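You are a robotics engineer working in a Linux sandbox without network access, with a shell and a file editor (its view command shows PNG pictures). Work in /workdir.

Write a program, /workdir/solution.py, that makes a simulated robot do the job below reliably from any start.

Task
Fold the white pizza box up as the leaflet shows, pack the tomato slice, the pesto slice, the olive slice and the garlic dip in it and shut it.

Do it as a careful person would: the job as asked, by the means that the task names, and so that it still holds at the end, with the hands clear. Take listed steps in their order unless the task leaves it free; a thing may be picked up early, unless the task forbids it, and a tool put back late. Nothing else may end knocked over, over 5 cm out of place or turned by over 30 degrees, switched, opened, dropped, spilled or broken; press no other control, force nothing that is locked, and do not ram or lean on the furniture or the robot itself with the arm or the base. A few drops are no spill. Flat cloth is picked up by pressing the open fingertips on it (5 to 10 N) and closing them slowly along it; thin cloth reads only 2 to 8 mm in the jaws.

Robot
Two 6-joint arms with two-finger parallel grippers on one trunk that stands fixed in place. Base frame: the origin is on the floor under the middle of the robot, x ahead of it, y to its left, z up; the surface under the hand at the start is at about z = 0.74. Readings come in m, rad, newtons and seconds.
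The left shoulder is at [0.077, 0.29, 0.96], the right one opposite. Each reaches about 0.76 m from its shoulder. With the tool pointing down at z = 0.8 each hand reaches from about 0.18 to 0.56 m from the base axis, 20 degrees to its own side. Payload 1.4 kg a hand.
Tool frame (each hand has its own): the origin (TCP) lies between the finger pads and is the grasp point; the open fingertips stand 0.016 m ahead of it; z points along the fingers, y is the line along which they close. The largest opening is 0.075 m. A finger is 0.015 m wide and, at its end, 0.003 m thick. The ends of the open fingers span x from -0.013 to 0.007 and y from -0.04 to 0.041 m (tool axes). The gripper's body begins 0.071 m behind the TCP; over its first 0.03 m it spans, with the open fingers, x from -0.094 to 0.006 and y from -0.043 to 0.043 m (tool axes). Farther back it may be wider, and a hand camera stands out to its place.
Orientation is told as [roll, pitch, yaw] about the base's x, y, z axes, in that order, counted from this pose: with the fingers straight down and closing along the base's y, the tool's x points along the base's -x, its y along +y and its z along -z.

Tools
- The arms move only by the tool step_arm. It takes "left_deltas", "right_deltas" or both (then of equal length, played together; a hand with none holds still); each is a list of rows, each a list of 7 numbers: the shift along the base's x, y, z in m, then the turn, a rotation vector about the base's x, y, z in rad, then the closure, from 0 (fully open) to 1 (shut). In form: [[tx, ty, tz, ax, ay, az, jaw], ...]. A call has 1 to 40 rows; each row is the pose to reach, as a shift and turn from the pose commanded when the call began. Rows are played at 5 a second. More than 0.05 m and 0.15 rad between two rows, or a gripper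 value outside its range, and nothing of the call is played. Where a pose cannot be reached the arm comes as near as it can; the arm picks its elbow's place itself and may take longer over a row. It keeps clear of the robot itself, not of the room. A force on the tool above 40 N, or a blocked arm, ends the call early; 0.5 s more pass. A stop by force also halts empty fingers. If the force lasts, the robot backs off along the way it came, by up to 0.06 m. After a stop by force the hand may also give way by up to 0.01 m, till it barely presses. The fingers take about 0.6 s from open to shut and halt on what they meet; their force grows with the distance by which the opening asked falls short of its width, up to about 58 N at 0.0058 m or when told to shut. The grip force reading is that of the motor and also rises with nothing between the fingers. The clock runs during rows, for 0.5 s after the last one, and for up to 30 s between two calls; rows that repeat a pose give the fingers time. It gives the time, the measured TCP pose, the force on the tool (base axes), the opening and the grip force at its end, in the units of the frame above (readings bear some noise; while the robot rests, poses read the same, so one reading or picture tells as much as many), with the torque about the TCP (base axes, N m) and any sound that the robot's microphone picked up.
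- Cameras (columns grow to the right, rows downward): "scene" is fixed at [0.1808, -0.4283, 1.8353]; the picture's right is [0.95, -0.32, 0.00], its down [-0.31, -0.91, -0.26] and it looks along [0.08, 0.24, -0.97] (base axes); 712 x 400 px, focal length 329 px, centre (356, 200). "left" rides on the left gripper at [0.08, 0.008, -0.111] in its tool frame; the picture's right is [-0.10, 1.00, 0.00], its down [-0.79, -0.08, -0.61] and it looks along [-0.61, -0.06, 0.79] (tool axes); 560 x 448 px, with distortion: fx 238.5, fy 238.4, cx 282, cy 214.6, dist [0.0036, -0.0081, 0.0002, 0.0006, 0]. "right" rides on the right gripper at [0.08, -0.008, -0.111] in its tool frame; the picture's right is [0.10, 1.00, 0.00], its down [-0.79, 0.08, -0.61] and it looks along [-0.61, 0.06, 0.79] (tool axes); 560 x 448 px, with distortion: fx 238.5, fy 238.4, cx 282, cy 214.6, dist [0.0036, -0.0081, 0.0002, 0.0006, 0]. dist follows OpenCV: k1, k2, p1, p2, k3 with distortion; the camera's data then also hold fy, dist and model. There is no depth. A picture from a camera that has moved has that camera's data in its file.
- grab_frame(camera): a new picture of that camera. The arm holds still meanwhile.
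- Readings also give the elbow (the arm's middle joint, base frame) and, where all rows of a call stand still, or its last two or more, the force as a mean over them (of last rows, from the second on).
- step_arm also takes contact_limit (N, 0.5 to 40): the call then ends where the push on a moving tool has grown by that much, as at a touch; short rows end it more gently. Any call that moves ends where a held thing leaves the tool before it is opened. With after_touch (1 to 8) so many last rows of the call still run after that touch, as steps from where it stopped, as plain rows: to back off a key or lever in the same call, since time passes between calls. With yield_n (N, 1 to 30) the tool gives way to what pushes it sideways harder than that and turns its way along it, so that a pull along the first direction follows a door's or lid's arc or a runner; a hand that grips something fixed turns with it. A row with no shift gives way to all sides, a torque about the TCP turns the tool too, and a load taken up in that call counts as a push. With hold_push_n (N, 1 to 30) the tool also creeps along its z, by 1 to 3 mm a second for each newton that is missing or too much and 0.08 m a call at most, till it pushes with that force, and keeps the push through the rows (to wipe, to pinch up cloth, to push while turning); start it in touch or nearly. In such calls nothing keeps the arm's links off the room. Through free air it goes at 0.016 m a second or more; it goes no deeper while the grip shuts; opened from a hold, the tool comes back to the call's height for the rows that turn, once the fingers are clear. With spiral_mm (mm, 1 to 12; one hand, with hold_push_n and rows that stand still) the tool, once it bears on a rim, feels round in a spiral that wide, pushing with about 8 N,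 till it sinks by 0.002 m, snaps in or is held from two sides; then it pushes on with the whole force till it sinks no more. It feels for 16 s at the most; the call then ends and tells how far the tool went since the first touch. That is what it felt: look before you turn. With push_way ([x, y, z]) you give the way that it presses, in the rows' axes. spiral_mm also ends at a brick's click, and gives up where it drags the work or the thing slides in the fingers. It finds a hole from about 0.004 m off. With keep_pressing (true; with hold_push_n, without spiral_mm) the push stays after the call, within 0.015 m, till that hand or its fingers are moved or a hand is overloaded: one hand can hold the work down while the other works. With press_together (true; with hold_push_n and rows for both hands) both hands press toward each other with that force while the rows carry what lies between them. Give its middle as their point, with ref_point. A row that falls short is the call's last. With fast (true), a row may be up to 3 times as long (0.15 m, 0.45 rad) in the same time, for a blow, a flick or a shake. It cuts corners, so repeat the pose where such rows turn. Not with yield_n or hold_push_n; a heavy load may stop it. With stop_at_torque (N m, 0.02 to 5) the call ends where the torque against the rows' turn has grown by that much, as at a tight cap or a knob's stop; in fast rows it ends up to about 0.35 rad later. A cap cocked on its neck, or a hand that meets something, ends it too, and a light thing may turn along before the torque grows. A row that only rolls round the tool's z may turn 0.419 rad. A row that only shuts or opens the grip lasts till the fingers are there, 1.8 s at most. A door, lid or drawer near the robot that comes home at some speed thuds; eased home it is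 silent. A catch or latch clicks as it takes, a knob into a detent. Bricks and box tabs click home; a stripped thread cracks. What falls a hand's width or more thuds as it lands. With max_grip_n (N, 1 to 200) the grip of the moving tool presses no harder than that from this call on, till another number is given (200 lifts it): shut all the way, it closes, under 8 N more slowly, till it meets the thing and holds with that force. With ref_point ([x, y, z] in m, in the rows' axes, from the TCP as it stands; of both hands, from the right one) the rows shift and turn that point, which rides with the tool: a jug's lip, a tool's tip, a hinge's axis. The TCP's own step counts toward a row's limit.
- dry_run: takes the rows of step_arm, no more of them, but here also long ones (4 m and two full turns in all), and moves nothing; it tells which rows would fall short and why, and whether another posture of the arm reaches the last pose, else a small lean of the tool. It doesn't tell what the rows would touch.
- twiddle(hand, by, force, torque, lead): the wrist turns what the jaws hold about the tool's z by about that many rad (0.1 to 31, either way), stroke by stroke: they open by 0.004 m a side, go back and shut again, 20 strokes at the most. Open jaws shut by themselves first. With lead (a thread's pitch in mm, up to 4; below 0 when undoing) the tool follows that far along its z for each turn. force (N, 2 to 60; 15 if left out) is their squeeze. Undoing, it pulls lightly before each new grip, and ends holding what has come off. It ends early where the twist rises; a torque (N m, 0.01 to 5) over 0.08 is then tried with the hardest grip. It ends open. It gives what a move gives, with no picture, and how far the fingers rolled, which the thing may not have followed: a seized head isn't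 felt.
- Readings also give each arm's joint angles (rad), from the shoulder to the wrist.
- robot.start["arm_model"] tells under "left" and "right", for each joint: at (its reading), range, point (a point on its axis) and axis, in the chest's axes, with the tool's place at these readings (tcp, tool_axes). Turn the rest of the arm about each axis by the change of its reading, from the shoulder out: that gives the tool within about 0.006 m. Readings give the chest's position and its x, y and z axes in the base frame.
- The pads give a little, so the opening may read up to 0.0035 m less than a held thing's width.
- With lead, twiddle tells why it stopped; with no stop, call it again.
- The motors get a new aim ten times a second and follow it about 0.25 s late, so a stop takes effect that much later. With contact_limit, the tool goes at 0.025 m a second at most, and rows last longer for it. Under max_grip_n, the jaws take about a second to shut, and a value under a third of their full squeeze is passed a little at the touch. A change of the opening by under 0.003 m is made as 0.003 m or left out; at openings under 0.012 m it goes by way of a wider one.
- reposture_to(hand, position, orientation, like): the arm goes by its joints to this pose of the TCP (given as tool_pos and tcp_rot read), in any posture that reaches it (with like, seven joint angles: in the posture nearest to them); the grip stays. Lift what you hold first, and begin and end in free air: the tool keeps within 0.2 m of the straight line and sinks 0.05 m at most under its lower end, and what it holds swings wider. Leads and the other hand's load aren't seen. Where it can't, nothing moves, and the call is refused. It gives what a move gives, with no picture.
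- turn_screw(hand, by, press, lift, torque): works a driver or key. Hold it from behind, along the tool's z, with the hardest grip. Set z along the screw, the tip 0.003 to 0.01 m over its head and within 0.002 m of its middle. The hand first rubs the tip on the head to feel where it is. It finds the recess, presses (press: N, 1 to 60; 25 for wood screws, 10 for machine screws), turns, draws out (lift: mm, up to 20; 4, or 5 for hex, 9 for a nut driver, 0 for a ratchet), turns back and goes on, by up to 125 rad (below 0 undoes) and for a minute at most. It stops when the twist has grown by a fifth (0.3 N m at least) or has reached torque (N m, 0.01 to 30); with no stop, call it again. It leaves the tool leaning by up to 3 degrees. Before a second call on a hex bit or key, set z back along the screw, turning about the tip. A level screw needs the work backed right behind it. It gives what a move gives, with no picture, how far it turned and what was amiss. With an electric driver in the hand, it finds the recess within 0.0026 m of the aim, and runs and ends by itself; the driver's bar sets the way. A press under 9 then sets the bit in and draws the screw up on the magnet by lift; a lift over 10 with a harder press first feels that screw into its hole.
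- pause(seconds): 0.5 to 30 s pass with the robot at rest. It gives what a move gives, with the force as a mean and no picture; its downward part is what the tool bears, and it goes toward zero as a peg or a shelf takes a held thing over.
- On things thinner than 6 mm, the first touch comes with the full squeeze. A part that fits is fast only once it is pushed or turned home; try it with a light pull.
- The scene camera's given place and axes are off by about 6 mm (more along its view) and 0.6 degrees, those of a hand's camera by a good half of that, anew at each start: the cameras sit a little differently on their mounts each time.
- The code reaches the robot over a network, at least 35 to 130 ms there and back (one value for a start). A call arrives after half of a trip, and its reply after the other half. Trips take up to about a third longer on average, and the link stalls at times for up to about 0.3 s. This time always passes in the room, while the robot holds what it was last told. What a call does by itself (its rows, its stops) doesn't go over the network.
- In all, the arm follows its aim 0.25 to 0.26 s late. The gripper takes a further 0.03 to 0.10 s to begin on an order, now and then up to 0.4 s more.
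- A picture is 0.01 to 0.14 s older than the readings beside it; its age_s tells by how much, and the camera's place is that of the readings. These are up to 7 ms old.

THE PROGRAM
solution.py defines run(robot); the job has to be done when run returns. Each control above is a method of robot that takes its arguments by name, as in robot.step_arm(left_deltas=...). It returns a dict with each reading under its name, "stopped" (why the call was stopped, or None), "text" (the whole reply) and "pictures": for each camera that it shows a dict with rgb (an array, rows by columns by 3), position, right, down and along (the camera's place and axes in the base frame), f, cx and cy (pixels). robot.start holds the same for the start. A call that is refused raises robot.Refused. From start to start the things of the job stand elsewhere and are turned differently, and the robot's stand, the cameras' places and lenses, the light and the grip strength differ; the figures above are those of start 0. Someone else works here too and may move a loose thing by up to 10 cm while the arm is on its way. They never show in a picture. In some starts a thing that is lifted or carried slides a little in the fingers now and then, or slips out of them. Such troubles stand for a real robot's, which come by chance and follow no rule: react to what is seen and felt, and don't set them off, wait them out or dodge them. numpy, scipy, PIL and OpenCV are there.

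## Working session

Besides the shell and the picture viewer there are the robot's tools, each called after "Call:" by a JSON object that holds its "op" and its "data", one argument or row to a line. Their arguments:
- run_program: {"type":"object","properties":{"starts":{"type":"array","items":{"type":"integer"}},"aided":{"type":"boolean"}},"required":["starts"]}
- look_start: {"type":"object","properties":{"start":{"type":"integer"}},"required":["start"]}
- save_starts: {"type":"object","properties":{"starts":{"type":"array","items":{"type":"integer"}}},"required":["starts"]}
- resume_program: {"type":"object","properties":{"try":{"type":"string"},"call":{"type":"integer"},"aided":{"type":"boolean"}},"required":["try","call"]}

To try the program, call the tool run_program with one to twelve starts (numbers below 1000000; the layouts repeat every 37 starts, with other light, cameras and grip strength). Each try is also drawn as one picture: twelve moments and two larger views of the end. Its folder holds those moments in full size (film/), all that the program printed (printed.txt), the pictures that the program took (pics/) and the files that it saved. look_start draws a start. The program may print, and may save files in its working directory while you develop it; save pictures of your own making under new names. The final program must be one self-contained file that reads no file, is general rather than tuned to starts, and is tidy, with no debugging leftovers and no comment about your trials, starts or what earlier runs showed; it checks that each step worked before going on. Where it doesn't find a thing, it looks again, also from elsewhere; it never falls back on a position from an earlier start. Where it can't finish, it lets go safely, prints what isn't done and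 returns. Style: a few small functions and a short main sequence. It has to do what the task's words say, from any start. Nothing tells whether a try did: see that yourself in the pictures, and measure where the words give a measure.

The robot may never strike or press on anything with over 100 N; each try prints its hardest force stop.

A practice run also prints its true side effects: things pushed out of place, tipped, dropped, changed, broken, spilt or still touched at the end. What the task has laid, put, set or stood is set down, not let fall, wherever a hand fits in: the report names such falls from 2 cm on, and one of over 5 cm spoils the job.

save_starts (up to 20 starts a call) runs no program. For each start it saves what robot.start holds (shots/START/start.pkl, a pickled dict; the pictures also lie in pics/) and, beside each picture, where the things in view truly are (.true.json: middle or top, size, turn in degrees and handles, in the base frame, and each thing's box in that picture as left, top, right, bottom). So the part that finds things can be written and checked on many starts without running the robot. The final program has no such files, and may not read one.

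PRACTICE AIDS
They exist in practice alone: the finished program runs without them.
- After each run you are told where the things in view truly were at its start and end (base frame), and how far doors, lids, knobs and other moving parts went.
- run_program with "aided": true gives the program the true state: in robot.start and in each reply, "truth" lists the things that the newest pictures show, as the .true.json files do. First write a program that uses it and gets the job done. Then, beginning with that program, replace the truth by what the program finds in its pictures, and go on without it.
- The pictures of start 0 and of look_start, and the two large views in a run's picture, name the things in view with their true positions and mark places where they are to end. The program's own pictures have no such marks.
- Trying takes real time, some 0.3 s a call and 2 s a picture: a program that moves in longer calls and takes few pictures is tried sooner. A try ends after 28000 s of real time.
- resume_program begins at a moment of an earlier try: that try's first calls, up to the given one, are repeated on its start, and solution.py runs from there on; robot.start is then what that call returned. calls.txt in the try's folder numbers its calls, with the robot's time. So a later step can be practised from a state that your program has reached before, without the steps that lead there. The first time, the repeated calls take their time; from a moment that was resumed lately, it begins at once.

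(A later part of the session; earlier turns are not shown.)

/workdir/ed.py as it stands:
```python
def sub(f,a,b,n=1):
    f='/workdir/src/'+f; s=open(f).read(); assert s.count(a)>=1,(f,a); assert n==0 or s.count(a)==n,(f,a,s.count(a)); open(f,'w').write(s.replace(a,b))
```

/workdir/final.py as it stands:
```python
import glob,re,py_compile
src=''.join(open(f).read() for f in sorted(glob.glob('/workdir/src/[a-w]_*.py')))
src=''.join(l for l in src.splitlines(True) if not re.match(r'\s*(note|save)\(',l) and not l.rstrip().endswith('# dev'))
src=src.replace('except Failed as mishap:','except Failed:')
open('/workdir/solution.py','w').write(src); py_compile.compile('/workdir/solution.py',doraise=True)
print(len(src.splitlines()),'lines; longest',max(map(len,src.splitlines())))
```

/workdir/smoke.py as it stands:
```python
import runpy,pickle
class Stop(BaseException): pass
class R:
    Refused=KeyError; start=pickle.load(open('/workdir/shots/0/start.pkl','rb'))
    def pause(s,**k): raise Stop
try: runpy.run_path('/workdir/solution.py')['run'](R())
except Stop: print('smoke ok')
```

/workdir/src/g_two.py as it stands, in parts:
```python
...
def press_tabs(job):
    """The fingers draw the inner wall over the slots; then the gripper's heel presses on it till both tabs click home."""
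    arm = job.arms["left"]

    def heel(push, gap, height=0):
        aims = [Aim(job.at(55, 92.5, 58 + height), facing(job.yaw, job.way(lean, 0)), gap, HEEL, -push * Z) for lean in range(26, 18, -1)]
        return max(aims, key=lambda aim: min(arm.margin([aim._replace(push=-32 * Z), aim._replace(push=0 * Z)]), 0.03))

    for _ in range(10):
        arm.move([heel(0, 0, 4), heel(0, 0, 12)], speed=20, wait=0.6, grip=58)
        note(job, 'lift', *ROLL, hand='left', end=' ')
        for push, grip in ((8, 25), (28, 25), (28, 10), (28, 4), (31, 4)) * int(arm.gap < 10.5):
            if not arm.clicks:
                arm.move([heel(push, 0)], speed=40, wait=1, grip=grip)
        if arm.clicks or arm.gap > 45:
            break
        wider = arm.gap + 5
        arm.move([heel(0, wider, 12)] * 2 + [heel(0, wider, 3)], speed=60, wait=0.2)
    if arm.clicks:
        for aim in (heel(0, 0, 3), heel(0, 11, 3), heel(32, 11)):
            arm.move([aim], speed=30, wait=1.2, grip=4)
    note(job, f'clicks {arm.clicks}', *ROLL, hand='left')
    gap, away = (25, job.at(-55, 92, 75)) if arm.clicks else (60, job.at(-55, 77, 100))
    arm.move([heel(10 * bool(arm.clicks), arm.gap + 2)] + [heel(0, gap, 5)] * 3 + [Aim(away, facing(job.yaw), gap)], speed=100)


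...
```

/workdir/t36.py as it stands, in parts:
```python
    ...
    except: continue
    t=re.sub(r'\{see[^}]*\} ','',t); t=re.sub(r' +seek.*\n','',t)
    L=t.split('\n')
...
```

```bash
cd /workdir && sed -E 's/\{see[^}]*\} //g' runs/106_start122/printed.txt | cut -c1-230 | head -40
```

```text
hold -0.4 [ 0.2 -0.  -0. ]   heel [55.9 87.3 69.4] miss [10.3  0.1 -0.4] ordered-read [-11.5  -0.1   6.4] push 0.0 | 90 57 122 g8/46 F4,0,-1 box398,-92,2 
       ['time: 860.9', "left joints allow a turn about the tool's z of: [2.793, -1.396]", 'stops so far: 3, the hardest at 40 N']
lift | 90 57 122 g8/46 F4,0,-1 box398,-92,2 
  heel [55.1 88.1 63. ] miss [9.8 0.7 6.5] ordered-read [-10.6   0.1  -9.4] push -8.0 | 90 59 120 g8/28 F8,3,18 box398,-92,2 
       ['time: 863.0', "left joints allow a turn about the tool's z of: [2.793, -1.396]", 'stops so far: 3, the hardest at 40 N']
  heel [51.8 90.3 52.7] miss [ 7.3  2.  -0.5] ordered-read [ -8.5   0.1 -20.5] push -28.0 | 90 60 119 g9/27 F16,2,29 box398,-92,2 
       ['time: 865.2', "left joints allow a turn about the tool's z of: [2.793, -1.396]", 'stops so far: 3, the hardest at 40 N']
[! 338  heard: click, click]   heel [52.5 88.7 50.1] miss [ 6.4  1.2 -3.1] ordered-read [ -7.6   0.8 -17.9] push -28.0 | 90 80 100 g9/10 F9,3,26 box398,-92,3 
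       ['time: 867.0', "left joints allow a turn about the tool's z of: [2.793, -1.396]", 'heard: click, click', 'stops so far: 3, the hardest at 40 N']
  heel [54.8 85.9 59.1] miss [ 7.6 -0.4 -1.7] ordered-read [-8.2 -0.2  5.1] push 0.0 | 90 80 100 g9/6 F1,2,-4 box398,-92,3 
       ['time: 869.8', "left joints allow a turn about the tool's z of: [2.793, -1.396]", 'stops so far: 3, the hardest at 40 N']
  heel [50.9 86.  61.3] miss [ 3.6 -0.4  0.3] ordered-read [-3.6 -0.2 -0.2] push 0.0 | 90 78 101 g11/1 F-3,2,0 box398,-92,3 
       ['time: 872.2', "left joints allow a turn about the tool's z of: [2.793, -1.396]", 'stops so far: 3, the hardest at 40 N']
  heel [48.  87.6 46.7] miss [ 2.1 -0.4 -5.8] ordered-read [ -3.6   0.5 -18. ] push -32.0 | 90 87 93 g11/1 F0,1,28 box398,-92,3 
       ['time: 875.2', "left joints allow a turn about the tool's z of: [2.793, -1.396]", 'stops so far: 3, the hardest at 40 N']
clicks 2 | 90 87 93 g11/1 F0,1,28 box398,-92,3 
-> [89, 88, 92] | 90 86 93 g75/0 F-3,-3,-1 box398,-92,3 
== roll_front call 349 t 892
======================================================================================================================================================================================================================================
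```

```bash
cd /workdir && python3 - <<'EOF'
from ed import sub
sub('g_two.py', "heel(0, 11, 3), heel(32, 11)):", "heel(0, 11, 3), heel(35, 11)):")
sub('g_two.py', "aim._replace(push=-32 * Z)", "aim._replace(push=-35 * Z)")
EOF
sed -n '/^def press_tabs/,/^def roll_front/p' src/g_two.py; python3 final.py && python3 smoke.py; diff final_v1.py solution.py; cp solution.py final_v2.py
```

```text
def press_tabs(job):
    """The fingers draw the inner wall over the slots; then the gripper's heel presses on it till both tabs click home."""
    arm = job.arms["left"]

    def heel(push, gap, height=0):
        aims = [Aim(job.at(55, 92.5, 58 + height), facing(job.yaw, job.way(lean, 0)), gap, HEEL, -push * Z) for lean in range(26, 18, -1)]
        return max(aims, key=lambda aim: min(arm.margin([aim._replace(push=-35 * Z), aim._replace(push=0 * Z)]), 0.03))

    for _ in range(10):
        arm.move([heel(0, 0, 4), heel(0, 0, 12)], speed=20, wait=0.6, grip=58)
        note(job, 'lift', *ROLL, hand='left', end=' ')
        for push, grip in ((8, 25), (28, 25), (28, 10), (28, 4), (31, 4)) * int(arm.gap < 10.5):
            if not arm.clicks:
                arm.move([heel(push, 0)], speed=40, wait=1, grip=grip)
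        if arm.clicks or arm.gap > 45:
            break
        wider = arm.gap + 5
        arm.move([heel(0, wider, 12)] * 2 + [heel(0, wider, 3)], speed=60, wait=0.2)
    if arm.clicks:
        for aim in (heel(0, 0, 3), heel(0, 11, 3), heel(35, 11)):
            arm.move([aim], speed=30, wait=1.2, grip=4)
    note(job, f'clicks {arm.clicks}', *ROLL, hand='left')
    gap, away = (25, job.at(-55, 92, 75)) if arm.clicks else (60, job.at(-55, 77, 100))
    arm.move([heel(10 * bool(arm.clicks), arm.gap + 2)] + [heel(0, gap, 5)] * 3 + [Aim(away, facing(job.yaw), gap)], speed=100)


def roll_front(job):
1638 lines; longest 142
smoke ok
1206c1206
<         return max(aims, key=lambda aim: min(arm.margin([aim._replace(push=-29 * Z), aim._replace(push=0 * Z)]), 0.03))
---
>         return max(aims, key=lambda aim: min(arm.margin([aim._replace(push=-35 * Z), aim._replace(push=0 * Z)]), 0.03))
1213,1214d1212
<         if arm.clicks:
<             arm.move([heel(28, 11)], wait=1.6)
1218a1217,1219
>     if arm.clicks:
>         for aim in (heel(0, 0, 3), heel(0, 11, 3), heel(35, 11)):
>             arm.move([aim], speed=30, wait=1.2, grip=4)
```

Call:
{"op": "run_program", "data": {
  "starts": [32,33,34,35,36,1000,1004,1008,1012,1016,1020,1024],
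  "aided": false
}}

```text
start 32: the program ran to its end; ended at 1492 s after 593 calls; force stops 0; side effects: none; picture: runs/107_start32/film.png
truly, at the start (base frame, m): white pizza box middle [0.441, -0.223, 0.741], turned 154.0 degrees; tomato slice middle [0.448, 0.105, 0.749], turned 42.0 degrees; white pizza box inside top [0.44, -0.224, 0.743], turned 154.0 degrees; pesto slice middle [0.559, 0.279, 0.749], turned -115.0 degrees; olive slice middle [0.592, 0.151, 0.749], turned -1.0 degrees; garlic dip middle [0.63, 0.029, 0.751], turned 166.0 degrees; white pizza box right side middle [0.335, -0.171, 0.741], turned to 0.0 degrees (shut 90.0, open 0.0); white pizza box right front ear middle [0.388, -0.061, 0.741], turned to -0.0 degrees (shut 90.0, open 0.0); white pizza box right back ear middle [0.281, -0.281, 0.741], turned to 0.0 degrees (shut 90.0, open 0.0); white pizza box front wall middle [0.495, -0.112, 0.741], turned to -0.0 degrees (shut 90.0, open 0.0); white pizza box wall top middle [0.508, -0.085, 0.741], turned to -0.0 degrees (shut 90.0, open 0.0); white pizza box inner wall middle [0.521, -0.059, 0.741], turned to -0.0 degrees (shut 90.0, open 0.0); white pizza box back wall middle [0.387, -0.334, 0.741], turned to -0.0 degrees (shut 90.0, open 0.0); white pizza box left side middle [0.547, -0.274, 0.741], turned to 0.0 degrees (shut 90.0, open 0.0); white pizza box left front ear middle [0.601, -0.164, 0.741], turned to -0.0 degrees (shut 90.0, open 0.0); white pizza box right lid wing middle [0.237, -0.396, 0.741], turned to 0.0 degrees (shut 90.0, open 0.0)
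truly, at the end (base frame, m): white pizza box middle [0.388, -0.089, 0.741], turned 180.0 degrees; tomato slice middle [0.446, -0.113, 0.752], turned 0.0 degrees; white pizza box inside top [0.388, -0.09, 0.743], turned 180.0 degrees; pesto slice middle [0.334, -0.113, 0.752], turned 180.0 degrees; olive slice middle [0.389, -0.067, 0.752], turned 0.0 degrees; garlic dip middle [0.389, -0.158, 0.754], turned 119.0 degrees; white pizza box right back ear middle [0.326, -0.182, 0.768], turned to 90.0 degrees (shut 90.0, open 0.0); white pizza box back wall middle [0.388, -0.185, 0.768], turned to 90.4 degrees (shut 90.0, open 0.0); white pizza box left back ear middle [0.451, -0.182, 0.768], turned to 90.0 degrees (shut 90.0, open 0.0); white pizza box right lid wing middle [0.301, -0.09, 0.77], turned to 88.0 degrees (shut 90.0, open 0.0); white pizza box wall top middle [0.389, 0.005, 0.795], turned to 89.0 degrees (shut 90.0, open 0.0); white pizza box lid middle [0.388, -0.093, 0.791], turned to 91.6 degrees (shut 90.0, open 0.0); white pizza box right side middle [0.297, -0.088, 0.768], turned to 89.5 degrees (shut 90.0, open 0.0); white pizza box right front ear middle [0.326, 0.005, 0.768], turned to 89.6 degrees (shut 90.0, open 0.0); white pizza box front wall middle [0.389, 0.008, 0.768], turned to 89.5 degrees (shut 90.0, open 0.0); white pizza box inner wall middle [0.389, 0.001, 0.769], turned to 90.2 degrees (shut 90.0, open 0.0)
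truly, parts that move: white pizza box right side turns from 90 (shut) to 0 (open) degrees: 0 at the start, 0 to 147.2 on the way, 89.5 at the end; white pizza box right front ear turns from 90 (shut) to 0 (open) degrees: -0 at the start, -25.8 to 145.1 on the way, 89.6 at the end; white pizza box right back ear turns from 90 (shut) to 0 (open) degrees: 0 at the start, -26.2 to 153.8 on the way, 90 at the end; white pizza box front wall turns from 90 (shut) to 0 (open) degrees: -0 at the start, -0.2 to 90.5 on the way, 89.5 at the end; white pizza box wall top turns from 90 (shut) to 0 (open) degrees: -0 at the start, -0.1 to 96.8 on the way, 89 at the end; white pizza box inner wall turns from 90 (shut) to 0 (open) degrees: -0 at the start, -0.3 to 109.8 on the way, 90.2 at the end; white pizza box back wall turns from 90 (shut) to 0 (open) degrees: -0 at the start, -0.4 to 90.4 on the way, 90.4 at the end; white pizza box left side turns from 90 (shut) to 0 (open) degrees: 0 at the start, 0 to 147.5 on the way, 89.5 at the end

start 33: the program ran to its end; ended at 1640 s after 628 calls; force stops 0; side effects: none; picture: runs/107_start33/film.png
truly, at the start (base frame, m): white pizza box middle [0.467, -0.205, 0.741], turned -179.0 degrees; tomato slice middle [0.433, 0.088, 0.749], turned -59.0 degrees; white pizza box inside top [0.467, -0.206, 0.743], turned -179.0 degrees; pesto slice middle [0.349, 0.241, 0.749], turned 0.0 degrees; olive slice middle [0.667, 0.04, 0.749], turned 169.0 degrees; garlic dip middle [0.57, 0.058, 0.751], turned 0.0 degrees; white pizza box right side middle [0.349, -0.206, 0.741], turned to 0.0 degrees (shut 90.0, open 0.0); white pizza box right front ear middle [0.347, -0.084, 0.741], turned to -0.0 degrees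 (shut 90.0, open 0.0); white pizza box right back ear middle [0.351, -0.329, 0.741], turned to 0.0 degrees (shut 90.0, open 0.0); white pizza box front wall middle [0.465, -0.081, 0.741], turned to -0.0 degrees (shut 90.0, open 0.0); white pizza box wall top middle [0.465, -0.051, 0.741], turned to -0.0 degrees (shut 90.0, open 0.0); white pizza box inner wall middle [0.464, -0.022, 0.741], turned to -0.0 degrees (shut 90.0, open 0.0); white pizza box back wall middle [0.469, -0.328, 0.741], turned to -0.0 degrees (shut 90.0, open 0.0); white pizza box right lid wing middle [0.363, -0.451, 0.741], turned to 0.0 degrees (shut 90.0, open 0.0); white pizza box left side middle [0.585, -0.203, 0.741], turned to 0.0 degrees (shut 90.0, open 0.0); white pizza box left front ear middle [0.583, -0.08, 0.741], turned to -0.0 degrees (shut 90.0, open 0.0)
truly, at the end (base frame, m): white pizza box middle [0.395, -0.079, 0.741], turned -177.0 degrees; tomato slice middle [0.451, -0.103, 0.752], turned -177.0 degrees; white pizza box inside top [0.395, -0.081, 0.743], turned -177.0 degrees; pesto slice middle [0.34, -0.11, 0.752], turned 3.0 degrees; olive slice middle [0.392, -0.055, 0.752], turned -177.0 degrees; garlic dip middle [0.397, -0.149, 0.754], turned -44.0 degrees; white pizza box right back ear middle [0.337, -0.176, 0.768], turned to 89.8 degrees (shut 90.0, open 0.0); white pizza box back wall middle [0.4, -0.176, 0.768], turned to 90.3 degrees (shut 90.0, open 0.0); white pizza box left back ear middle [0.462, -0.169, 0.768], turned to 89.8 degrees (shut 90.0, open 0.0); white pizza box right lid wing middle [0.308, -0.086, 0.77], turned to 90.3 degrees (shut 90.0, open 0.0); white pizza box lid middle [0.395, -0.084, 0.791], turned to 91.8 degrees (shut 90.0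, open 0.0); white pizza box right side middle [0.303, -0.084, 0.768], turned to 89.5 degrees (shut 90.0, open 0.0); white pizza box wall top middle [0.39, 0.014, 0.795], turned to 89.0 degrees (shut 90.0, open 0.0); white pizza box right front ear middle [0.328, 0.011, 0.768], turned to 89.6 degrees (shut 90.0, open 0.0); white pizza box front wall middle [0.39, 0.018, 0.768], turned to 89.5 degrees (shut 90.0, open 0.0); white pizza box inner wall middle [0.391, 0.01, 0.769], turned to 90.2 degrees (shut 90.0, open 0.0)
truly, parts that move: white pizza box right side turns from 90 (shut) to 0 (open) degrees: 0 at the start, 0 to 147.9 on the way, 89.5 at the end; white pizza box right front ear turns from 90 (shut) to 0 (open) degrees: -0 at the start, -27.7 to 145.2 on the way, 89.6 at the end; white pizza box right back ear turns from 90 (shut) to 0 (open) degrees: 0 at the start, -27.8 to 152.5 on the way, 89.8 at the end; white pizza box front wall turns from 90 (shut) to 0 (open) degrees: -0 at the start, -0.1 to 90.5 on the way, 89.5 at the end; white pizza box wall top turns from 90 (shut) to 0 (open) degrees: -0 at the start, -0.2 to 96.6 on the way, 89 at the end; white pizza box inner wall turns from 90 (shut) to 0 (open) degrees: -0 at the start, -0.1 to 111.2 on the way, 90.2 at the end; white pizza box back wall turns from 90 (shut) to 0 (open) degrees: -0 at the start, -0.6 to 90.3 on the way, 90.3 at the end; white pizza box right lid wing turns from 90 (shut) to 0 (open) degrees: 0 at the start, 0 to 151.5 on the way, 90.3 at the end

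start 34: the program ran to its end; ended at 1557 s after 617 calls; force stops 3, the hardest at 40 N; side effects: none; picture: runs/107_start34/film.png
truly, at the start (base frame, m): white pizza box middle [0.304, -0.261, 0.741], turned 143.0 degrees; tomato slice middle [0.293, 0.067, 0.749], turned -83.0 degrees; white pizza box inside top [0.303, -0.262, 0.743], turned 143.0 degrees; pesto slice middle [0.309, 0.173, 0.749], turned -108.0 degrees; olive slice middle [0.447, 0.006, 0.749], turned -74.0 degrees; garlic dip middle [0.515, 0.124, 0.751], turned -105.0 degrees; white pizza box right front ear middle [0.284, -0.092, 0.741], turned to -0.0 degrees (shut 90.0, open 0.0); white pizza box front wall middle [0.378, -0.163, 0.741], turned to -0.0 degrees (shut 90.0, open 0.0); white pizza box wall top middle [0.397, -0.139, 0.741], turned to -0.0 degrees (shut 90.0, open 0.0); white pizza box inner wall middle [0.414, -0.115, 0.741], turned to -0.0 degrees (shut 90.0, open 0.0); white pizza box right side middle [0.21, -0.189, 0.741], turned to 0.0 degrees (shut 90.0, open 0.0); white pizza box left front ear middle [0.472, -0.234, 0.741], turned to -0.0 degrees (shut 90.0, open 0.0); white pizza box left side middle [0.398, -0.332, 0.741], turned to -0.0 degrees (shut 90.0, open 0.0); white pizza box back wall middle [0.23, -0.359, 0.741], turned to -0.0 degrees (shut 90.0, open 0.0); leaflet middle [0.655, -0.164, 0.873], turned -91.0 degrees; white pizza box left back ear middle [0.324, -0.43, 0.741], turned to 0.0 degrees (shut 90.0, open 0.0)
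truly, at the end (base frame, m): white pizza box middle [0.379, -0.091, 0.741], turned 180.0 degrees; tomato slice middle [0.436, -0.118, 0.752], turned 179.0 degrees; white pizza box inside top [0.379, -0.093, 0.743], turned 180.0 degrees; pesto slice middle [0.326, -0.117, 0.752], turned 179.0 degrees; olive slice middle [0.38, -0.072, 0.752], turned 179.0 degrees; garlic dip middle [0.378, -0.16, 0.754], turned -152.0 degrees; white pizza box right back ear middle [0.315, -0.184, 0.768], turned to 89.5 degrees (shut 90.0, open 0.0); white pizza box back wall middle [0.378, -0.189, 0.768], turned to 87.6 degrees (shut 90.0, open 0.0); white pizza box left back ear middle [0.44, -0.185, 0.768], turned to 90.5 degrees (shut 90.0, open 0.0); white pizza box lid middle [0.378, -0.098, 0.796], turned to 91.4 degrees (shut 90.0, open 0.0); white pizza box right lid wing middle [0.291, -0.094, 0.775], turned to 88.1 degrees (shut 90.0, open 0.0); white pizza box right side middle [0.287, -0.09, 0.768], turned to 89.5 degrees (shut 90.0, open 0.0); white pizza box wall top middle [0.379, 0.002, 0.795], turned to 84.8 degrees (shut 90.0, open 0.0); white pizza box right front ear middle [0.317, 0.003, 0.768], turned to 89.6 degrees (shut 90.0, open 0.0); white pizza box front wall middle [0.379, 0.006, 0.768], turned to 89.5 degrees (shut 90.0, open 0.0); white pizza box inner wall middle [0.379, -0.001, 0.769], turned to 94.4 degrees (shut 90.0, open 0.0)
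truly, parts that move: white pizza box right front ear turns from 90 (shut) to 0 (open) degrees: -0 at the start, -25.6 to 143.5 on the way, 89.6 at the end; white pizza box front wall turns from 90 (shut) to 0 (open) degrees: -0 at the start, -0.1 to 90.6 on the way, 89.5 at the end; white pizza box wall top turns from 90 (shut) to 0 (open) degrees: -0 at the start, -0 to 87 on the way, 84.8 at the end; white pizza box inner wall turns from 90 (shut) to 0 (open) degrees: -0 at the start, -0 to 127 on the way, 94.4 at the end; white pizza box right side turns from 90 (shut) to 0 (open) degrees: 0 at the start, 0 to 147.1 on the way, 89.5 at the end; white pizza box left front ear turns from 90 (shut) to 0 (open) degrees: -0 at the start, -13.6 to 149.4 on the way, 89.6 at the end; white pizza box left side turns from 90 (shut) to 0 (open) degrees: -0 at the start, -0 to 142.6 on the way, 89.5 at the end; white pizza box back wall turns from 90 (shut) to 0 (open) degrees: -0 at the start, -0.6 to 87.6 on the way, 87.6 at the end

start 35: the program ran to its end; ended at 1453 s after 579 calls; force stops 1, the hardest at 40 N; side effects: none; picture: runs/107_start35/film.png
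truly, at the start (base frame, m): white pizza box middle [0.376, -0.175, 0.741], turned -171.0 degrees; tomato slice middle [0.417, 0.093, 0.749], turned -85.0 degrees; white pizza box inside top [0.376, -0.177, 0.743], turned -171.0 degrees; pesto slice middle [0.437, 0.299, 0.749], turned 115.0 degrees; olive slice middle [0.578, 0.032, 0.749], turned 86.0 degrees; garlic dip middle [0.586, 0.218, 0.751], turned 125.0 degrees; white pizza box right front ear middle [0.241, -0.071, 0.741], turned to -0.0 degrees (shut 90.0, open 0.0); white pizza box right side middle [0.259, -0.193, 0.741], turned to 0.0 degrees (shut 90.0, open 0.0); white pizza box front wall middle [0.357, -0.053, 0.741], turned to -0.0 degrees (shut 90.0, open 0.0); white pizza box wall top middle [0.353, -0.023, 0.741], turned to -0.0 degrees (shut 90.0, open 0.0); white pizza box inner wall middle [0.348, 0.006, 0.741], turned to 0.0 degrees (shut 90.0, open 0.0); white pizza box right back ear middle [0.277, -0.314, 0.741], turned to 0.0 degrees (shut 90.0, open 0.0); white pizza box left front ear middle [0.474, -0.036, 0.741], turned to -0.0 degrees (shut 90.0, open 0.0); white pizza box back wall middle [0.394, -0.297, 0.741], turned to -0.0 degrees (shut 90.0, open 0.0); white pizza box left side middle [0.492, -0.157, 0.741], turned to 0.0 degrees (shut 90.0, open 0.0); white pizza box left back ear middle [0.511, -0.278, 0.741], turned to 0.0 degrees (shut 90.0, open 0.0)
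truly, at the end (base frame, m): white pizza box middle [0.396, -0.101, 0.741], turned -178.0 degrees; tomato slice middle [0.455, -0.122, 0.752], turned -177.0 degrees; white pizza box inside top [0.396, -0.102, 0.743], turned -178.0 degrees; pesto slice middle [0.343, -0.126, 0.752], turned 3.0 degrees; olive slice middle [0.395, -0.074, 0.752], turned 3.0 degrees; garlic dip middle [0.4, -0.17, 0.754], turned 98.0 degrees; white pizza box right back ear middle [0.337, -0.195, 0.768], turned to 91.7 degrees (shut 90.0, open 0.0); white pizza box back wall middle [0.399, -0.197, 0.768], turned to 90.5 degrees (shut 90.0, open 0.0); white pizza box left back ear middle [0.462, -0.191, 0.768], turned to 91.6 degrees (shut 90.0, open 0.0); white pizza box right lid wing middle [0.31, -0.105, 0.77], turned to 91.4 degrees (shut 90.0, open 0.0); white pizza box right side middle [0.304, -0.104, 0.768], turned to 89.5 degrees (shut 90.0, open 0.0); white pizza box lid middle [0.396, -0.105, 0.791], turned to 91.6 degrees (shut 90.0, open 0.0); white pizza box wall top middle [0.393, -0.007, 0.795], turned to 85.1 degrees (shut 90.0, open 0.0); white pizza box right front ear middle [0.331, -0.01, 0.768], turned to 89.6 degrees (shut 90.0, open 0.0); white pizza box front wall middle [0.393, -0.004, 0.768], turned to 89.5 degrees (shut 90.0, open 0.0); white pizza box inner wall middle [0.393, -0.011, 0.769], turned to 94.1 degrees (shut 90.0, open 0.0)
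truly, parts that move: white pizza box right front ear turns from 90 (shut) to 0 (open) degrees: -0 at the start, -6.7 to 147.4 on the way, 89.6 at the end; white pizza box right side turns from 90 (shut) to 0 (open) degrees: 0 at the start, 0 to 139.3 on the way, 89.5 at the end; white pizza box front wall turns from 90 (shut) to 0 (open) degrees: -0 at the start, -0.1 to 90.6 on the way, 89.5 at the end; white pizza box wall top turns from 90 (shut) to 0 (open) degrees: -0 at the start, -0 to 87 on the way, 85.1 at the end; white pizza box inner wall turns from 90 (shut) to 0 (open) degrees: 0 at the start, -0.1 to 123.4 on the way, 94.1 at the end; white pizza box right back ear turns from 90 (shut) to 0 (open) degrees: 0 at the start, -6.8 to 154.9 on the way, 91.7 at the end; white pizza box left front ear turns from 90 (shut) to 0 (open) degrees: -0 at the start, -15.5 to 152.3 on the way, 89.6 at the end; white pizza box back wall turns from 90 (shut) to 0 (open) degrees: -0 at the start, -0.3 to 90.5 on the way, 90.5 at the end

start 36: the program ran to its end; ended at 1489 s after 582 calls; force stops 1, the hardest at 40 N; side effects: none; picture: runs/107_start36/film.png
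truly, at the start (base frame, m): white pizza box middle [0.45, -0.176, 0.741], turned 178.0 degrees; tomato slice middle [0.352, 0.176, 0.749], turned 95.0 degrees; white pizza box inside top [0.45, -0.178, 0.743], turned 178.0 degrees; pesto slice middle [0.512, 0.229, 0.749], turned 110.0 degrees; olive slice middle [0.613, 0.096, 0.749], turned 121.0 degrees; garlic dip middle [0.473, 0.11, 0.751], turned -75.0 degrees; white pizza box right front ear middle [0.336, -0.05, 0.741], turned to -0.0 degrees (shut 90.0, open 0.0); white pizza box right side middle [0.332, -0.173, 0.741], turned to 0.0 degrees (shut 90.0, open 0.0); white pizza box front wall middle [0.454, -0.053, 0.741], turned to -0.0 degrees (shut 90.0, open 0.0); white pizza box wall top middle [0.454, -0.023, 0.741], turned to -0.0 degrees (shut 90.0, open 0.0); white pizza box inner wall middle [0.455, 0.007, 0.741], turned to -0.0 degrees (shut 90.0, open 0.0); white pizza box right back ear middle [0.329, -0.295, 0.741], turned to 0.0 degrees (shut 90.0, open 0.0); white pizza box back wall middle [0.447, -0.299, 0.741], turned to -0.0 degrees (shut 90.0, open 0.0); white pizza box left front ear middle [0.572, -0.057, 0.741], turned to -0.0 degrees (shut 90.0, open 0.0); white pizza box left side middle [0.568, -0.179, 0.741], turned to 0.0 degrees (shut 90.0, open 0.0); white pizza box right lid wing middle [0.336, -0.418, 0.741], turned to 0.0 degrees (shut 90.0, open 0.0)
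truly, at the end (base frame, m): white pizza box middle [0.407, -0.084, 0.741], turned -176.0 degrees; tomato slice middle [0.463, -0.105, 0.752], turned 4.0 degrees; white pizza box inside top [0.407, -0.086, 0.743], turned -176.0 degrees; pesto slice middle [0.356, -0.114, 0.752], turned 4.0 degrees; olive slice middle [0.406, -0.063, 0.752], turned 4.0 degrees; garlic dip middle [0.411, -0.154, 0.754], turned -119.0 degrees; white pizza box right back ear middle [0.35, -0.182, 0.768], turned to 89.5 degrees (shut 90.0, open 0.0); white pizza box back wall middle [0.413, -0.182, 0.768], turned to 87.6 degrees (shut 90.0, open 0.0); white pizza box left back ear middle [0.475, -0.174, 0.768], turned to 89.5 degrees (shut 90.0, open 0.0); white pizza box right lid wing middle [0.319, -0.093, 0.775], turned to 88.0 degrees (shut 90.0, open 0.0); white pizza box lid middle [0.407, -0.092, 0.796], turned to 91.4 degrees (shut 90.0, open 0.0); white pizza box right side middle [0.315, -0.09, 0.768], turned to 89.5 degrees (shut 90.0, open 0.0); white pizza box wall top middle [0.401, 0.009, 0.795], turned to 86.4 degrees (shut 90.0, open 0.0); white pizza box right front ear middle [0.339, 0.005, 0.768], turned to 89.6 degrees (shut 90.0, open 0.0); white pizza box front wall middle [0.401, 0.012, 0.768], turned to 89.5 degrees (shut 90.0, open 0.0); white pizza box inner wall middle [0.401, 0.005, 0.769], turned to 92.8 degrees (shut 90.0, open 0.0)
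truly, parts that move: white pizza box right front ear turns from 90 (shut) to 0 (open) degrees: -0 at the start, -13.5 to 146.4 on the way, 89.6 at the end; white pizza box right side turns from 90 (shut) to 0 (open) degrees: 0 at the start, 0 to 142.6 on the way, 89.5 at the end; white pizza box front wall turns from 90 (shut) to 0 (open) degrees: -0 at the start, -0.1 to 90.5 on the way, 89.5 at the end; white pizza box wall top turns from 90 (shut) to 0 (open) degrees: -0 at the start, -0.1 to 87.7 on the way, 86.4 at the end; white pizza box inner wall turns from 90 (shut) to 0 (open) degrees: -0 at the start, -0 to 121.1 on the way, 92.8 at the end; white pizza box right back ear turns from 90 (shut) to 0 (open) degrees: 0 at the start, -13.7 to 151.6 on the way, 89.5 at the end; white pizza box back wall turns from 90 (shut) to 0 (open) degrees: -0 at the start, -0.3 to 87.6 on the way, 87.6 at the end; white pizza box left front ear turns from 90 (shut) to 0 (open) degrees: -0 at the start, -8.9 to 148.2 on the way, 89.6 at the end

start 1000: the program ran to its end; ended at 1544 s after 587 calls; force stops 0; side effects: none; picture: runs/107_start1000/film.png
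truly, at the start (base frame, m): white pizza box middle [0.375, -0.07, 0.741], turned 166.0 degrees; tomato slice middle [0.257, 0.181, 0.749], turned 94.0 degrees; white pizza box inside top [0.375, -0.072, 0.743], turned 166.0 degrees; pesto slice middle [0.425, 0.394, 0.749], turned -91.0 degrees; olive slice middle [0.442, 0.195, 0.749], turned 54.0 degrees; garlic dip middle [0.54, 0.325, 0.751], turned 80.0 degrees; white pizza box right front ear middle [0.291, 0.078, 0.741], turned to -0.0 degrees (shut 90.0, open 0.0); white pizza box right side middle [0.261, -0.041, 0.741], turned to 0.0 degrees (shut 90.0, open 0.0); white pizza box front wall middle [0.406, 0.05, 0.741], turned to -0.0 degrees (shut 90.0, open 0.0); white pizza box wall top middle [0.413, 0.079, 0.741], turned to -0.0 degrees (shut 90.0, open 0.0); white pizza box inner wall middle [0.42, 0.107, 0.741], turned to -0.0 degrees (shut 90.0, open 0.0); white pizza box right back ear middle [0.231, -0.16, 0.741], turned to 0.0 degrees (shut 90.0, open 0.0); white pizza box back wall middle [0.345, -0.19, 0.741], turned to -0.0 degrees (shut 90.0, open 0.0); white pizza box left front ear middle [0.52, 0.02, 0.741], turned to -0.0 degrees (shut 90.0, open 0.0); white pizza box left side middle [0.49, -0.099, 0.741], turned to 0.0 degrees (shut 90.0, open 0.0); white pizza box left back ear middle [0.46, -0.218, 0.741], turned to 0.0 degrees (shut 90.0, open 0.0)
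truly, at the end (base frame, m): white pizza box middle [0.376, -0.093, 0.741], turned -179.0 degrees; tomato slice middle [0.428, -0.119, 0.752], turned 1.0 degrees; white pizza box inside top [0.376, -0.094, 0.743], turned -179.0 degrees; pesto slice middle [0.322, -0.119, 0.752], turned -178.0 degrees; olive slice middle [0.375, -0.069, 0.752], turned 1.0 degrees; garlic dip middle [0.376, -0.162, 0.754], turned 51.0 degrees; white pizza box right back ear middle [0.315, -0.187, 0.768], turned to 90.6 degrees (shut 90.0, open 0.0); white pizza box back wall middle [0.378, -0.189, 0.768], turned to 90.4 degrees (shut 90.0, open 0.0); white pizza box left back ear middle [0.44, -0.184, 0.768], turned to 90.8 degrees (shut 90.0, open 0.0); white pizza box right lid wing middle [0.288, -0.096, 0.77], turned to 88.1 degrees (shut 90.0, open 0.0); white pizza box lid middle [0.376, -0.097, 0.791], turned to 91.6 degrees (shut 90.0, open 0.0); white pizza box right side middle [0.284, -0.094, 0.768], turned to 89.5 degrees (shut 90.0, open 0.0); white pizza box wall top middle [0.374, 0.001, 0.795], turned to 86.0 degrees (shut 90.0, open 0.0); white pizza box right front ear middle [0.312, 0.0, 0.768], turned to 89.6 degrees (shut 90.0, open 0.0); white pizza box front wall middle [0.374, 0.004, 0.768], turned to 89.5 degrees (shut 90.0, open 0.0); white pizza box inner wall middle [0.375, -0.003, 0.769], turned to 93.2 degrees (shut 90.0, open 0.0)
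truly, parts that move: white pizza box right front ear turns from 90 (shut) to 0 (open) degrees: -0 at the start, -20.7 to 149.1 on the way, 89.6 at the end; white pizza box right side turns from 90 (shut) to 0 (open) degrees: 0 at the start, 0 to 145.1 on the way, 89.5 at the end; white pizza box front wall turns from 90 (shut) to 0 (open) degrees: -0 at the start, -0.1 to 90.6 on the way, 89.5 at the end; white pizza box wall top turns from 90 (shut) to 0 (open) degrees: -0 at the start, -0.1 to 88.2 on the way, 86 at the end; white pizza box inner wall turns from 90 (shut) to 0 (open) degrees: -0 at the start, -0.1 to 124.4 on the way, 93.2 at the end; white pizza box right back ear turns from 90 (shut) to 0 (open) degrees: 0 at the start, -21 to 153.7 on the way, 90.6 at the end; white pizza box back wall turns from 90 (shut) to 0 (open) degrees: -0 at the start, -0.3 to 90.4 on the way, 90.4 at the end; white pizza box left front ear turns from 90 (shut) to 0 (open) degrees: -0 at the start, -8.3 to 149.2 on the way, 89.6 at the end

start 1004: the program ran to its end; ended at 1506 s after 559 calls; force stops 2, the hardest at 40 N; side effects: order slice3 broken; picture: runs/107_start1004/film.png
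truly, at the start (base frame, m): white pizza box middle [0.479, -0.048, 0.741], turned 172.0 degrees; tomato slice middle [0.455, 0.277, 0.749], turned 131.0 degrees; white pizza box inside top [0.479, -0.049, 0.743], turned 172.0 degrees; pesto slice middle [0.382, 0.406, 0.749], turned 118.0 degrees; olive slice middle [0.624, 0.31, 0.749], turned 163.0 degrees; garlic dip middle [0.567, 0.19, 0.751], turned -88.0 degrees; white pizza box right side middle [0.362, -0.03, 0.741], turned to 0.0 degrees (shut 90.0, open 0.0); white pizza box right back ear middle [0.344, -0.152, 0.741], turned to 0.0 degrees (shut 90.0, open 0.0); white pizza box right front ear middle [0.38, 0.091, 0.741], turned to -0.0 degrees (shut 90.0, open 0.0); white pizza box back wall middle [0.461, -0.17, 0.741], turned to -0.0 degrees (shut 90.0, open 0.0); white pizza box inner wall middle [0.505, 0.133, 0.741], turned to -0.0 degrees (shut 90.0, open 0.0); white pizza box right lid wing middle [0.337, -0.274, 0.741], turned to 0.0 degrees (shut 90.0, open 0.0); white pizza box wall top middle [0.501, 0.104, 0.741], turned to -0.0 degrees (shut 90.0, open 0.0); white pizza box front wall middle [0.497, 0.074, 0.741], turned to -0.0 degrees (shut 90.0, open 0.0); white pizza box lid middle [0.444, -0.286, 0.741], turned to 0.0 degrees (shut 90.0, open 0.0); white pizza box left side middle [0.596, -0.065, 0.741], turned to 0.0 degrees (shut 90.0, open 0.0)
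truly, at the end (base frame, m): white pizza box middle [0.39, -0.096, 0.741], turned -178.0 degrees; tomato slice middle [0.443, -0.12, 0.752], turned 1.0 degrees; white pizza box inside top [0.39, -0.097, 0.743], turned -178.0 degrees; pesto slice middle [0.332, -0.124, 0.752], turned 3.0 degrees; olive slice middle [0.386, -0.067, 0.75], turned 2.0 degrees; garlic dip middle [0.389, -0.165, 0.754], turned -103.0 degrees; white pizza box right back ear middle [0.33, -0.19, 0.768], turned to 90.4 degrees (shut 90.0, open 0.0); white pizza box back wall middle [0.392, -0.193, 0.768], turned to 87.3 degrees (shut 90.0, open 0.0); white pizza box left back ear middle [0.455, -0.187, 0.768], turned to 90.3 degrees (shut 90.0, open 0.0); white pizza box right lid wing middle [0.302, -0.1, 0.782], turned to 89.2 degrees (shut 90.0, open 0.0); white pizza box lid middle [0.39, -0.103, 0.803], turned to 87.5 degrees (shut 90.0, open 0.0); white pizza box right side middle [0.298, -0.098, 0.768], turned to 89.2 degrees (shut 90.0, open 0.0); white pizza box wall top middle [0.387, -0.002, 0.795], turned to 88.6 degrees (shut 90.0, open 0.0); white pizza box right front ear middle [0.324, -0.004, 0.768], turned to 89.6 degrees (shut 90.0, open 0.0); white pizza box front wall middle [0.387, 0.001, 0.768], turned to 89.5 degrees (shut 90.0, open 0.0); white pizza box lid flap middle [0.387, -0.011, 0.789], turned to 90.8 degrees (shut 90.0, open 0.0)
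truly, parts that move: white pizza box right side turns from 90 (shut) to 0 (open) degrees: 0 at the start, 0 to 142 on the way, 89.2 at the end; white pizza box right back ear turns from 90 (shut) to 0 (open) degrees: 0 at the start, -12.6 to 156.2 on the way, 90.4 at the end; white pizza box right front ear turns from 90 (shut) to 0 (open) degrees: -0 at the start, -12.3 to 146.6 on the way, 89.6 at the end; white pizza box back wall turns from 90 (shut) to 0 (open) degrees: -0 at the start, -0.4 to 87.3 on the way, 87.3 at the end; white pizza box inner wall turns from 90 (shut) to 0 (open) degrees: -0 at the start, -0 to 111.2 on the way, 90.7 at the end; white pizza box right lid wing turns from 90 (shut) to 0 (open) degrees: 0 at the start, 0 to 150.2 on the way, 89.2 at the end; white pizza box wall top turns from 90 (shut) to 0 (open) degrees: -0 at the start, -0.1 to 96.6 on the way, 88.6 at the end; white pizza box front wall turns from 90 (shut) to 0 (open) degrees: -0 at the start, -0.2 to 90.3 on the way, 89.5 at the end

start 1008: the program ran to its end; ended at 2073 s after 878 calls; force stops 5, the hardest at 40 N; side effects: none; picture: runs/107_start1008/film.png
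truly, at the start (base frame, m): white pizza box middle [0.445, -0.194, 0.741], turned 156.0 degrees; tomato slice middle [0.347, 0.036, 0.749], turned 90.0 degrees; white pizza box inside top [0.444, -0.196, 0.743], turned 156.0 degrees; pesto slice middle [0.417, 0.245, 0.749], turned 101.0 degrees; olive slice middle [0.659, 0.149, 0.749], turned -147.0 degrees; garlic dip middle [0.519, 0.081, 0.751], turned -103.0 degrees; white pizza box right side middle [0.337, -0.147, 0.741], turned to 0.0 degrees (shut 90.0, open 0.0); white pizza box right back ear middle [0.288, -0.259, 0.741], turned to 0.0 degrees (shut 90.0, open 0.0); white pizza box back wall middle [0.395, -0.307, 0.741], turned to -0.0 degrees (shut 90.0, open 0.0); white pizza box right front ear middle [0.386, -0.035, 0.741], turned to -0.0 degrees (shut 90.0, open 0.0); white pizza box front wall middle [0.495, -0.081, 0.741], turned to -0.0 degrees (shut 90.0, open 0.0); white pizza box wall top middle [0.507, -0.054, 0.741], turned to -0.0 degrees (shut 90.0, open 0.0); white pizza box right lid wing middle [0.248, -0.375, 0.741], turned to 0.0 degrees (shut 90.0, open 0.0); white pizza box left side middle [0.553, -0.242, 0.741], turned to 0.0 degrees (shut 90.0, open 0.0); white pizza box lid middle [0.348, -0.415, 0.741], turned to 0.0 degrees (shut 90.0, open 0.0); white pizza box left back ear middle [0.504, -0.354, 0.741], turned to 0.0 degrees (shut 90.0, open 0.0)
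truly, at the end (base frame, m): white pizza box middle [0.386, -0.095, 0.741], turned -177.0 degrees; tomato slice middle [0.442, -0.122, 0.752], turned 4.0 degrees; white pizza box inside top [0.386, -0.097, 0.743], turned -177.0 degrees; pesto slice middle [0.334, -0.126, 0.752], turned 3.0 degrees; olive slice middle [0.385, -0.073, 0.752], turned -177.0 degrees; garlic dip middle [0.388, -0.164, 0.754], turned -149.0 degrees; white pizza box right back ear middle [0.327, -0.19, 0.768], turned to 90.9 degrees (shut 90.0, open 0.0); white pizza box back wall middle [0.39, -0.192, 0.768], turned to 87.7 degrees (shut 90.0, open 0.0); white pizza box left back ear middle [0.452, -0.185, 0.768], turned to 90.8 degrees (shut 90.0, open 0.0); white pizza box right lid wing middle [0.299, -0.102, 0.774], turned to 90.6 degrees (shut 90.0, open 0.0); white pizza box lid middle [0.386, -0.102, 0.795], turned to 91.8 degrees (shut 90.0, open 0.0); white pizza box right side middle [0.294, -0.099, 0.768], turned to 89.5 degrees (shut 90.0, open 0.0); white pizza box wall top middle [0.381, -0.001, 0.795], turned to 85.3 degrees (shut 90.0, open 0.0); white pizza box right front ear middle [0.319, -0.004, 0.768], turned to 89.6 degrees (shut 90.0, open 0.0); white pizza box front wall middle [0.381, 0.002, 0.768], turned to 89.5 degrees (shut 90.0, open 0.0); white pizza box inner wall middle [0.382, -0.005, 0.769], turned to 93.9 degrees (shut 90.0, open 0.0)
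truly, parts that move: white pizza box right side turns from 90 (shut) to 0 (open) degrees: 0 at the start, 0 to 141.6 on the way, 89.5 at the end; white pizza box right back ear turns from 90 (shut) to 0 (open) degrees: 0 at the start, -11.6 to 156.1 on the way, 90.9 at the end; white pizza box back wall turns from 90 (shut) to 0 (open) degrees: -0 at the start, -0.3 to 87.7 on the way, 87.7 at the end; white pizza box right front ear turns from 90 (shut) to 0 (open) degrees: -0 at the start, -11.4 to 147.8 on the way, 89.6 at the end; white pizza box front wall turns from 90 (shut) to 0 (open) degrees: -0 at the start, -0.1 to 90.6 on the way, 89.5 at the end; white pizza box wall top turns from 90 (shut) to 0 (open) degrees: -0 at the start, -0.1 to 87.6 on the way, 85.3 at the end; white pizza box right lid wing turns from 90 (shut) to 0 (open) degrees: 0 at the start, 0 to 152.2 on the way, 90.6 at the end; white pizza box left side turns from 90 (shut) to 0 (open) degrees: 0 at the start, 0 to 139 on the way, 89.5 at the end

start 1012: the program ran to its end; ended at 1528 s after 599 calls; force stops 0; side effects: none; picture: runs/107_start1012/film.png
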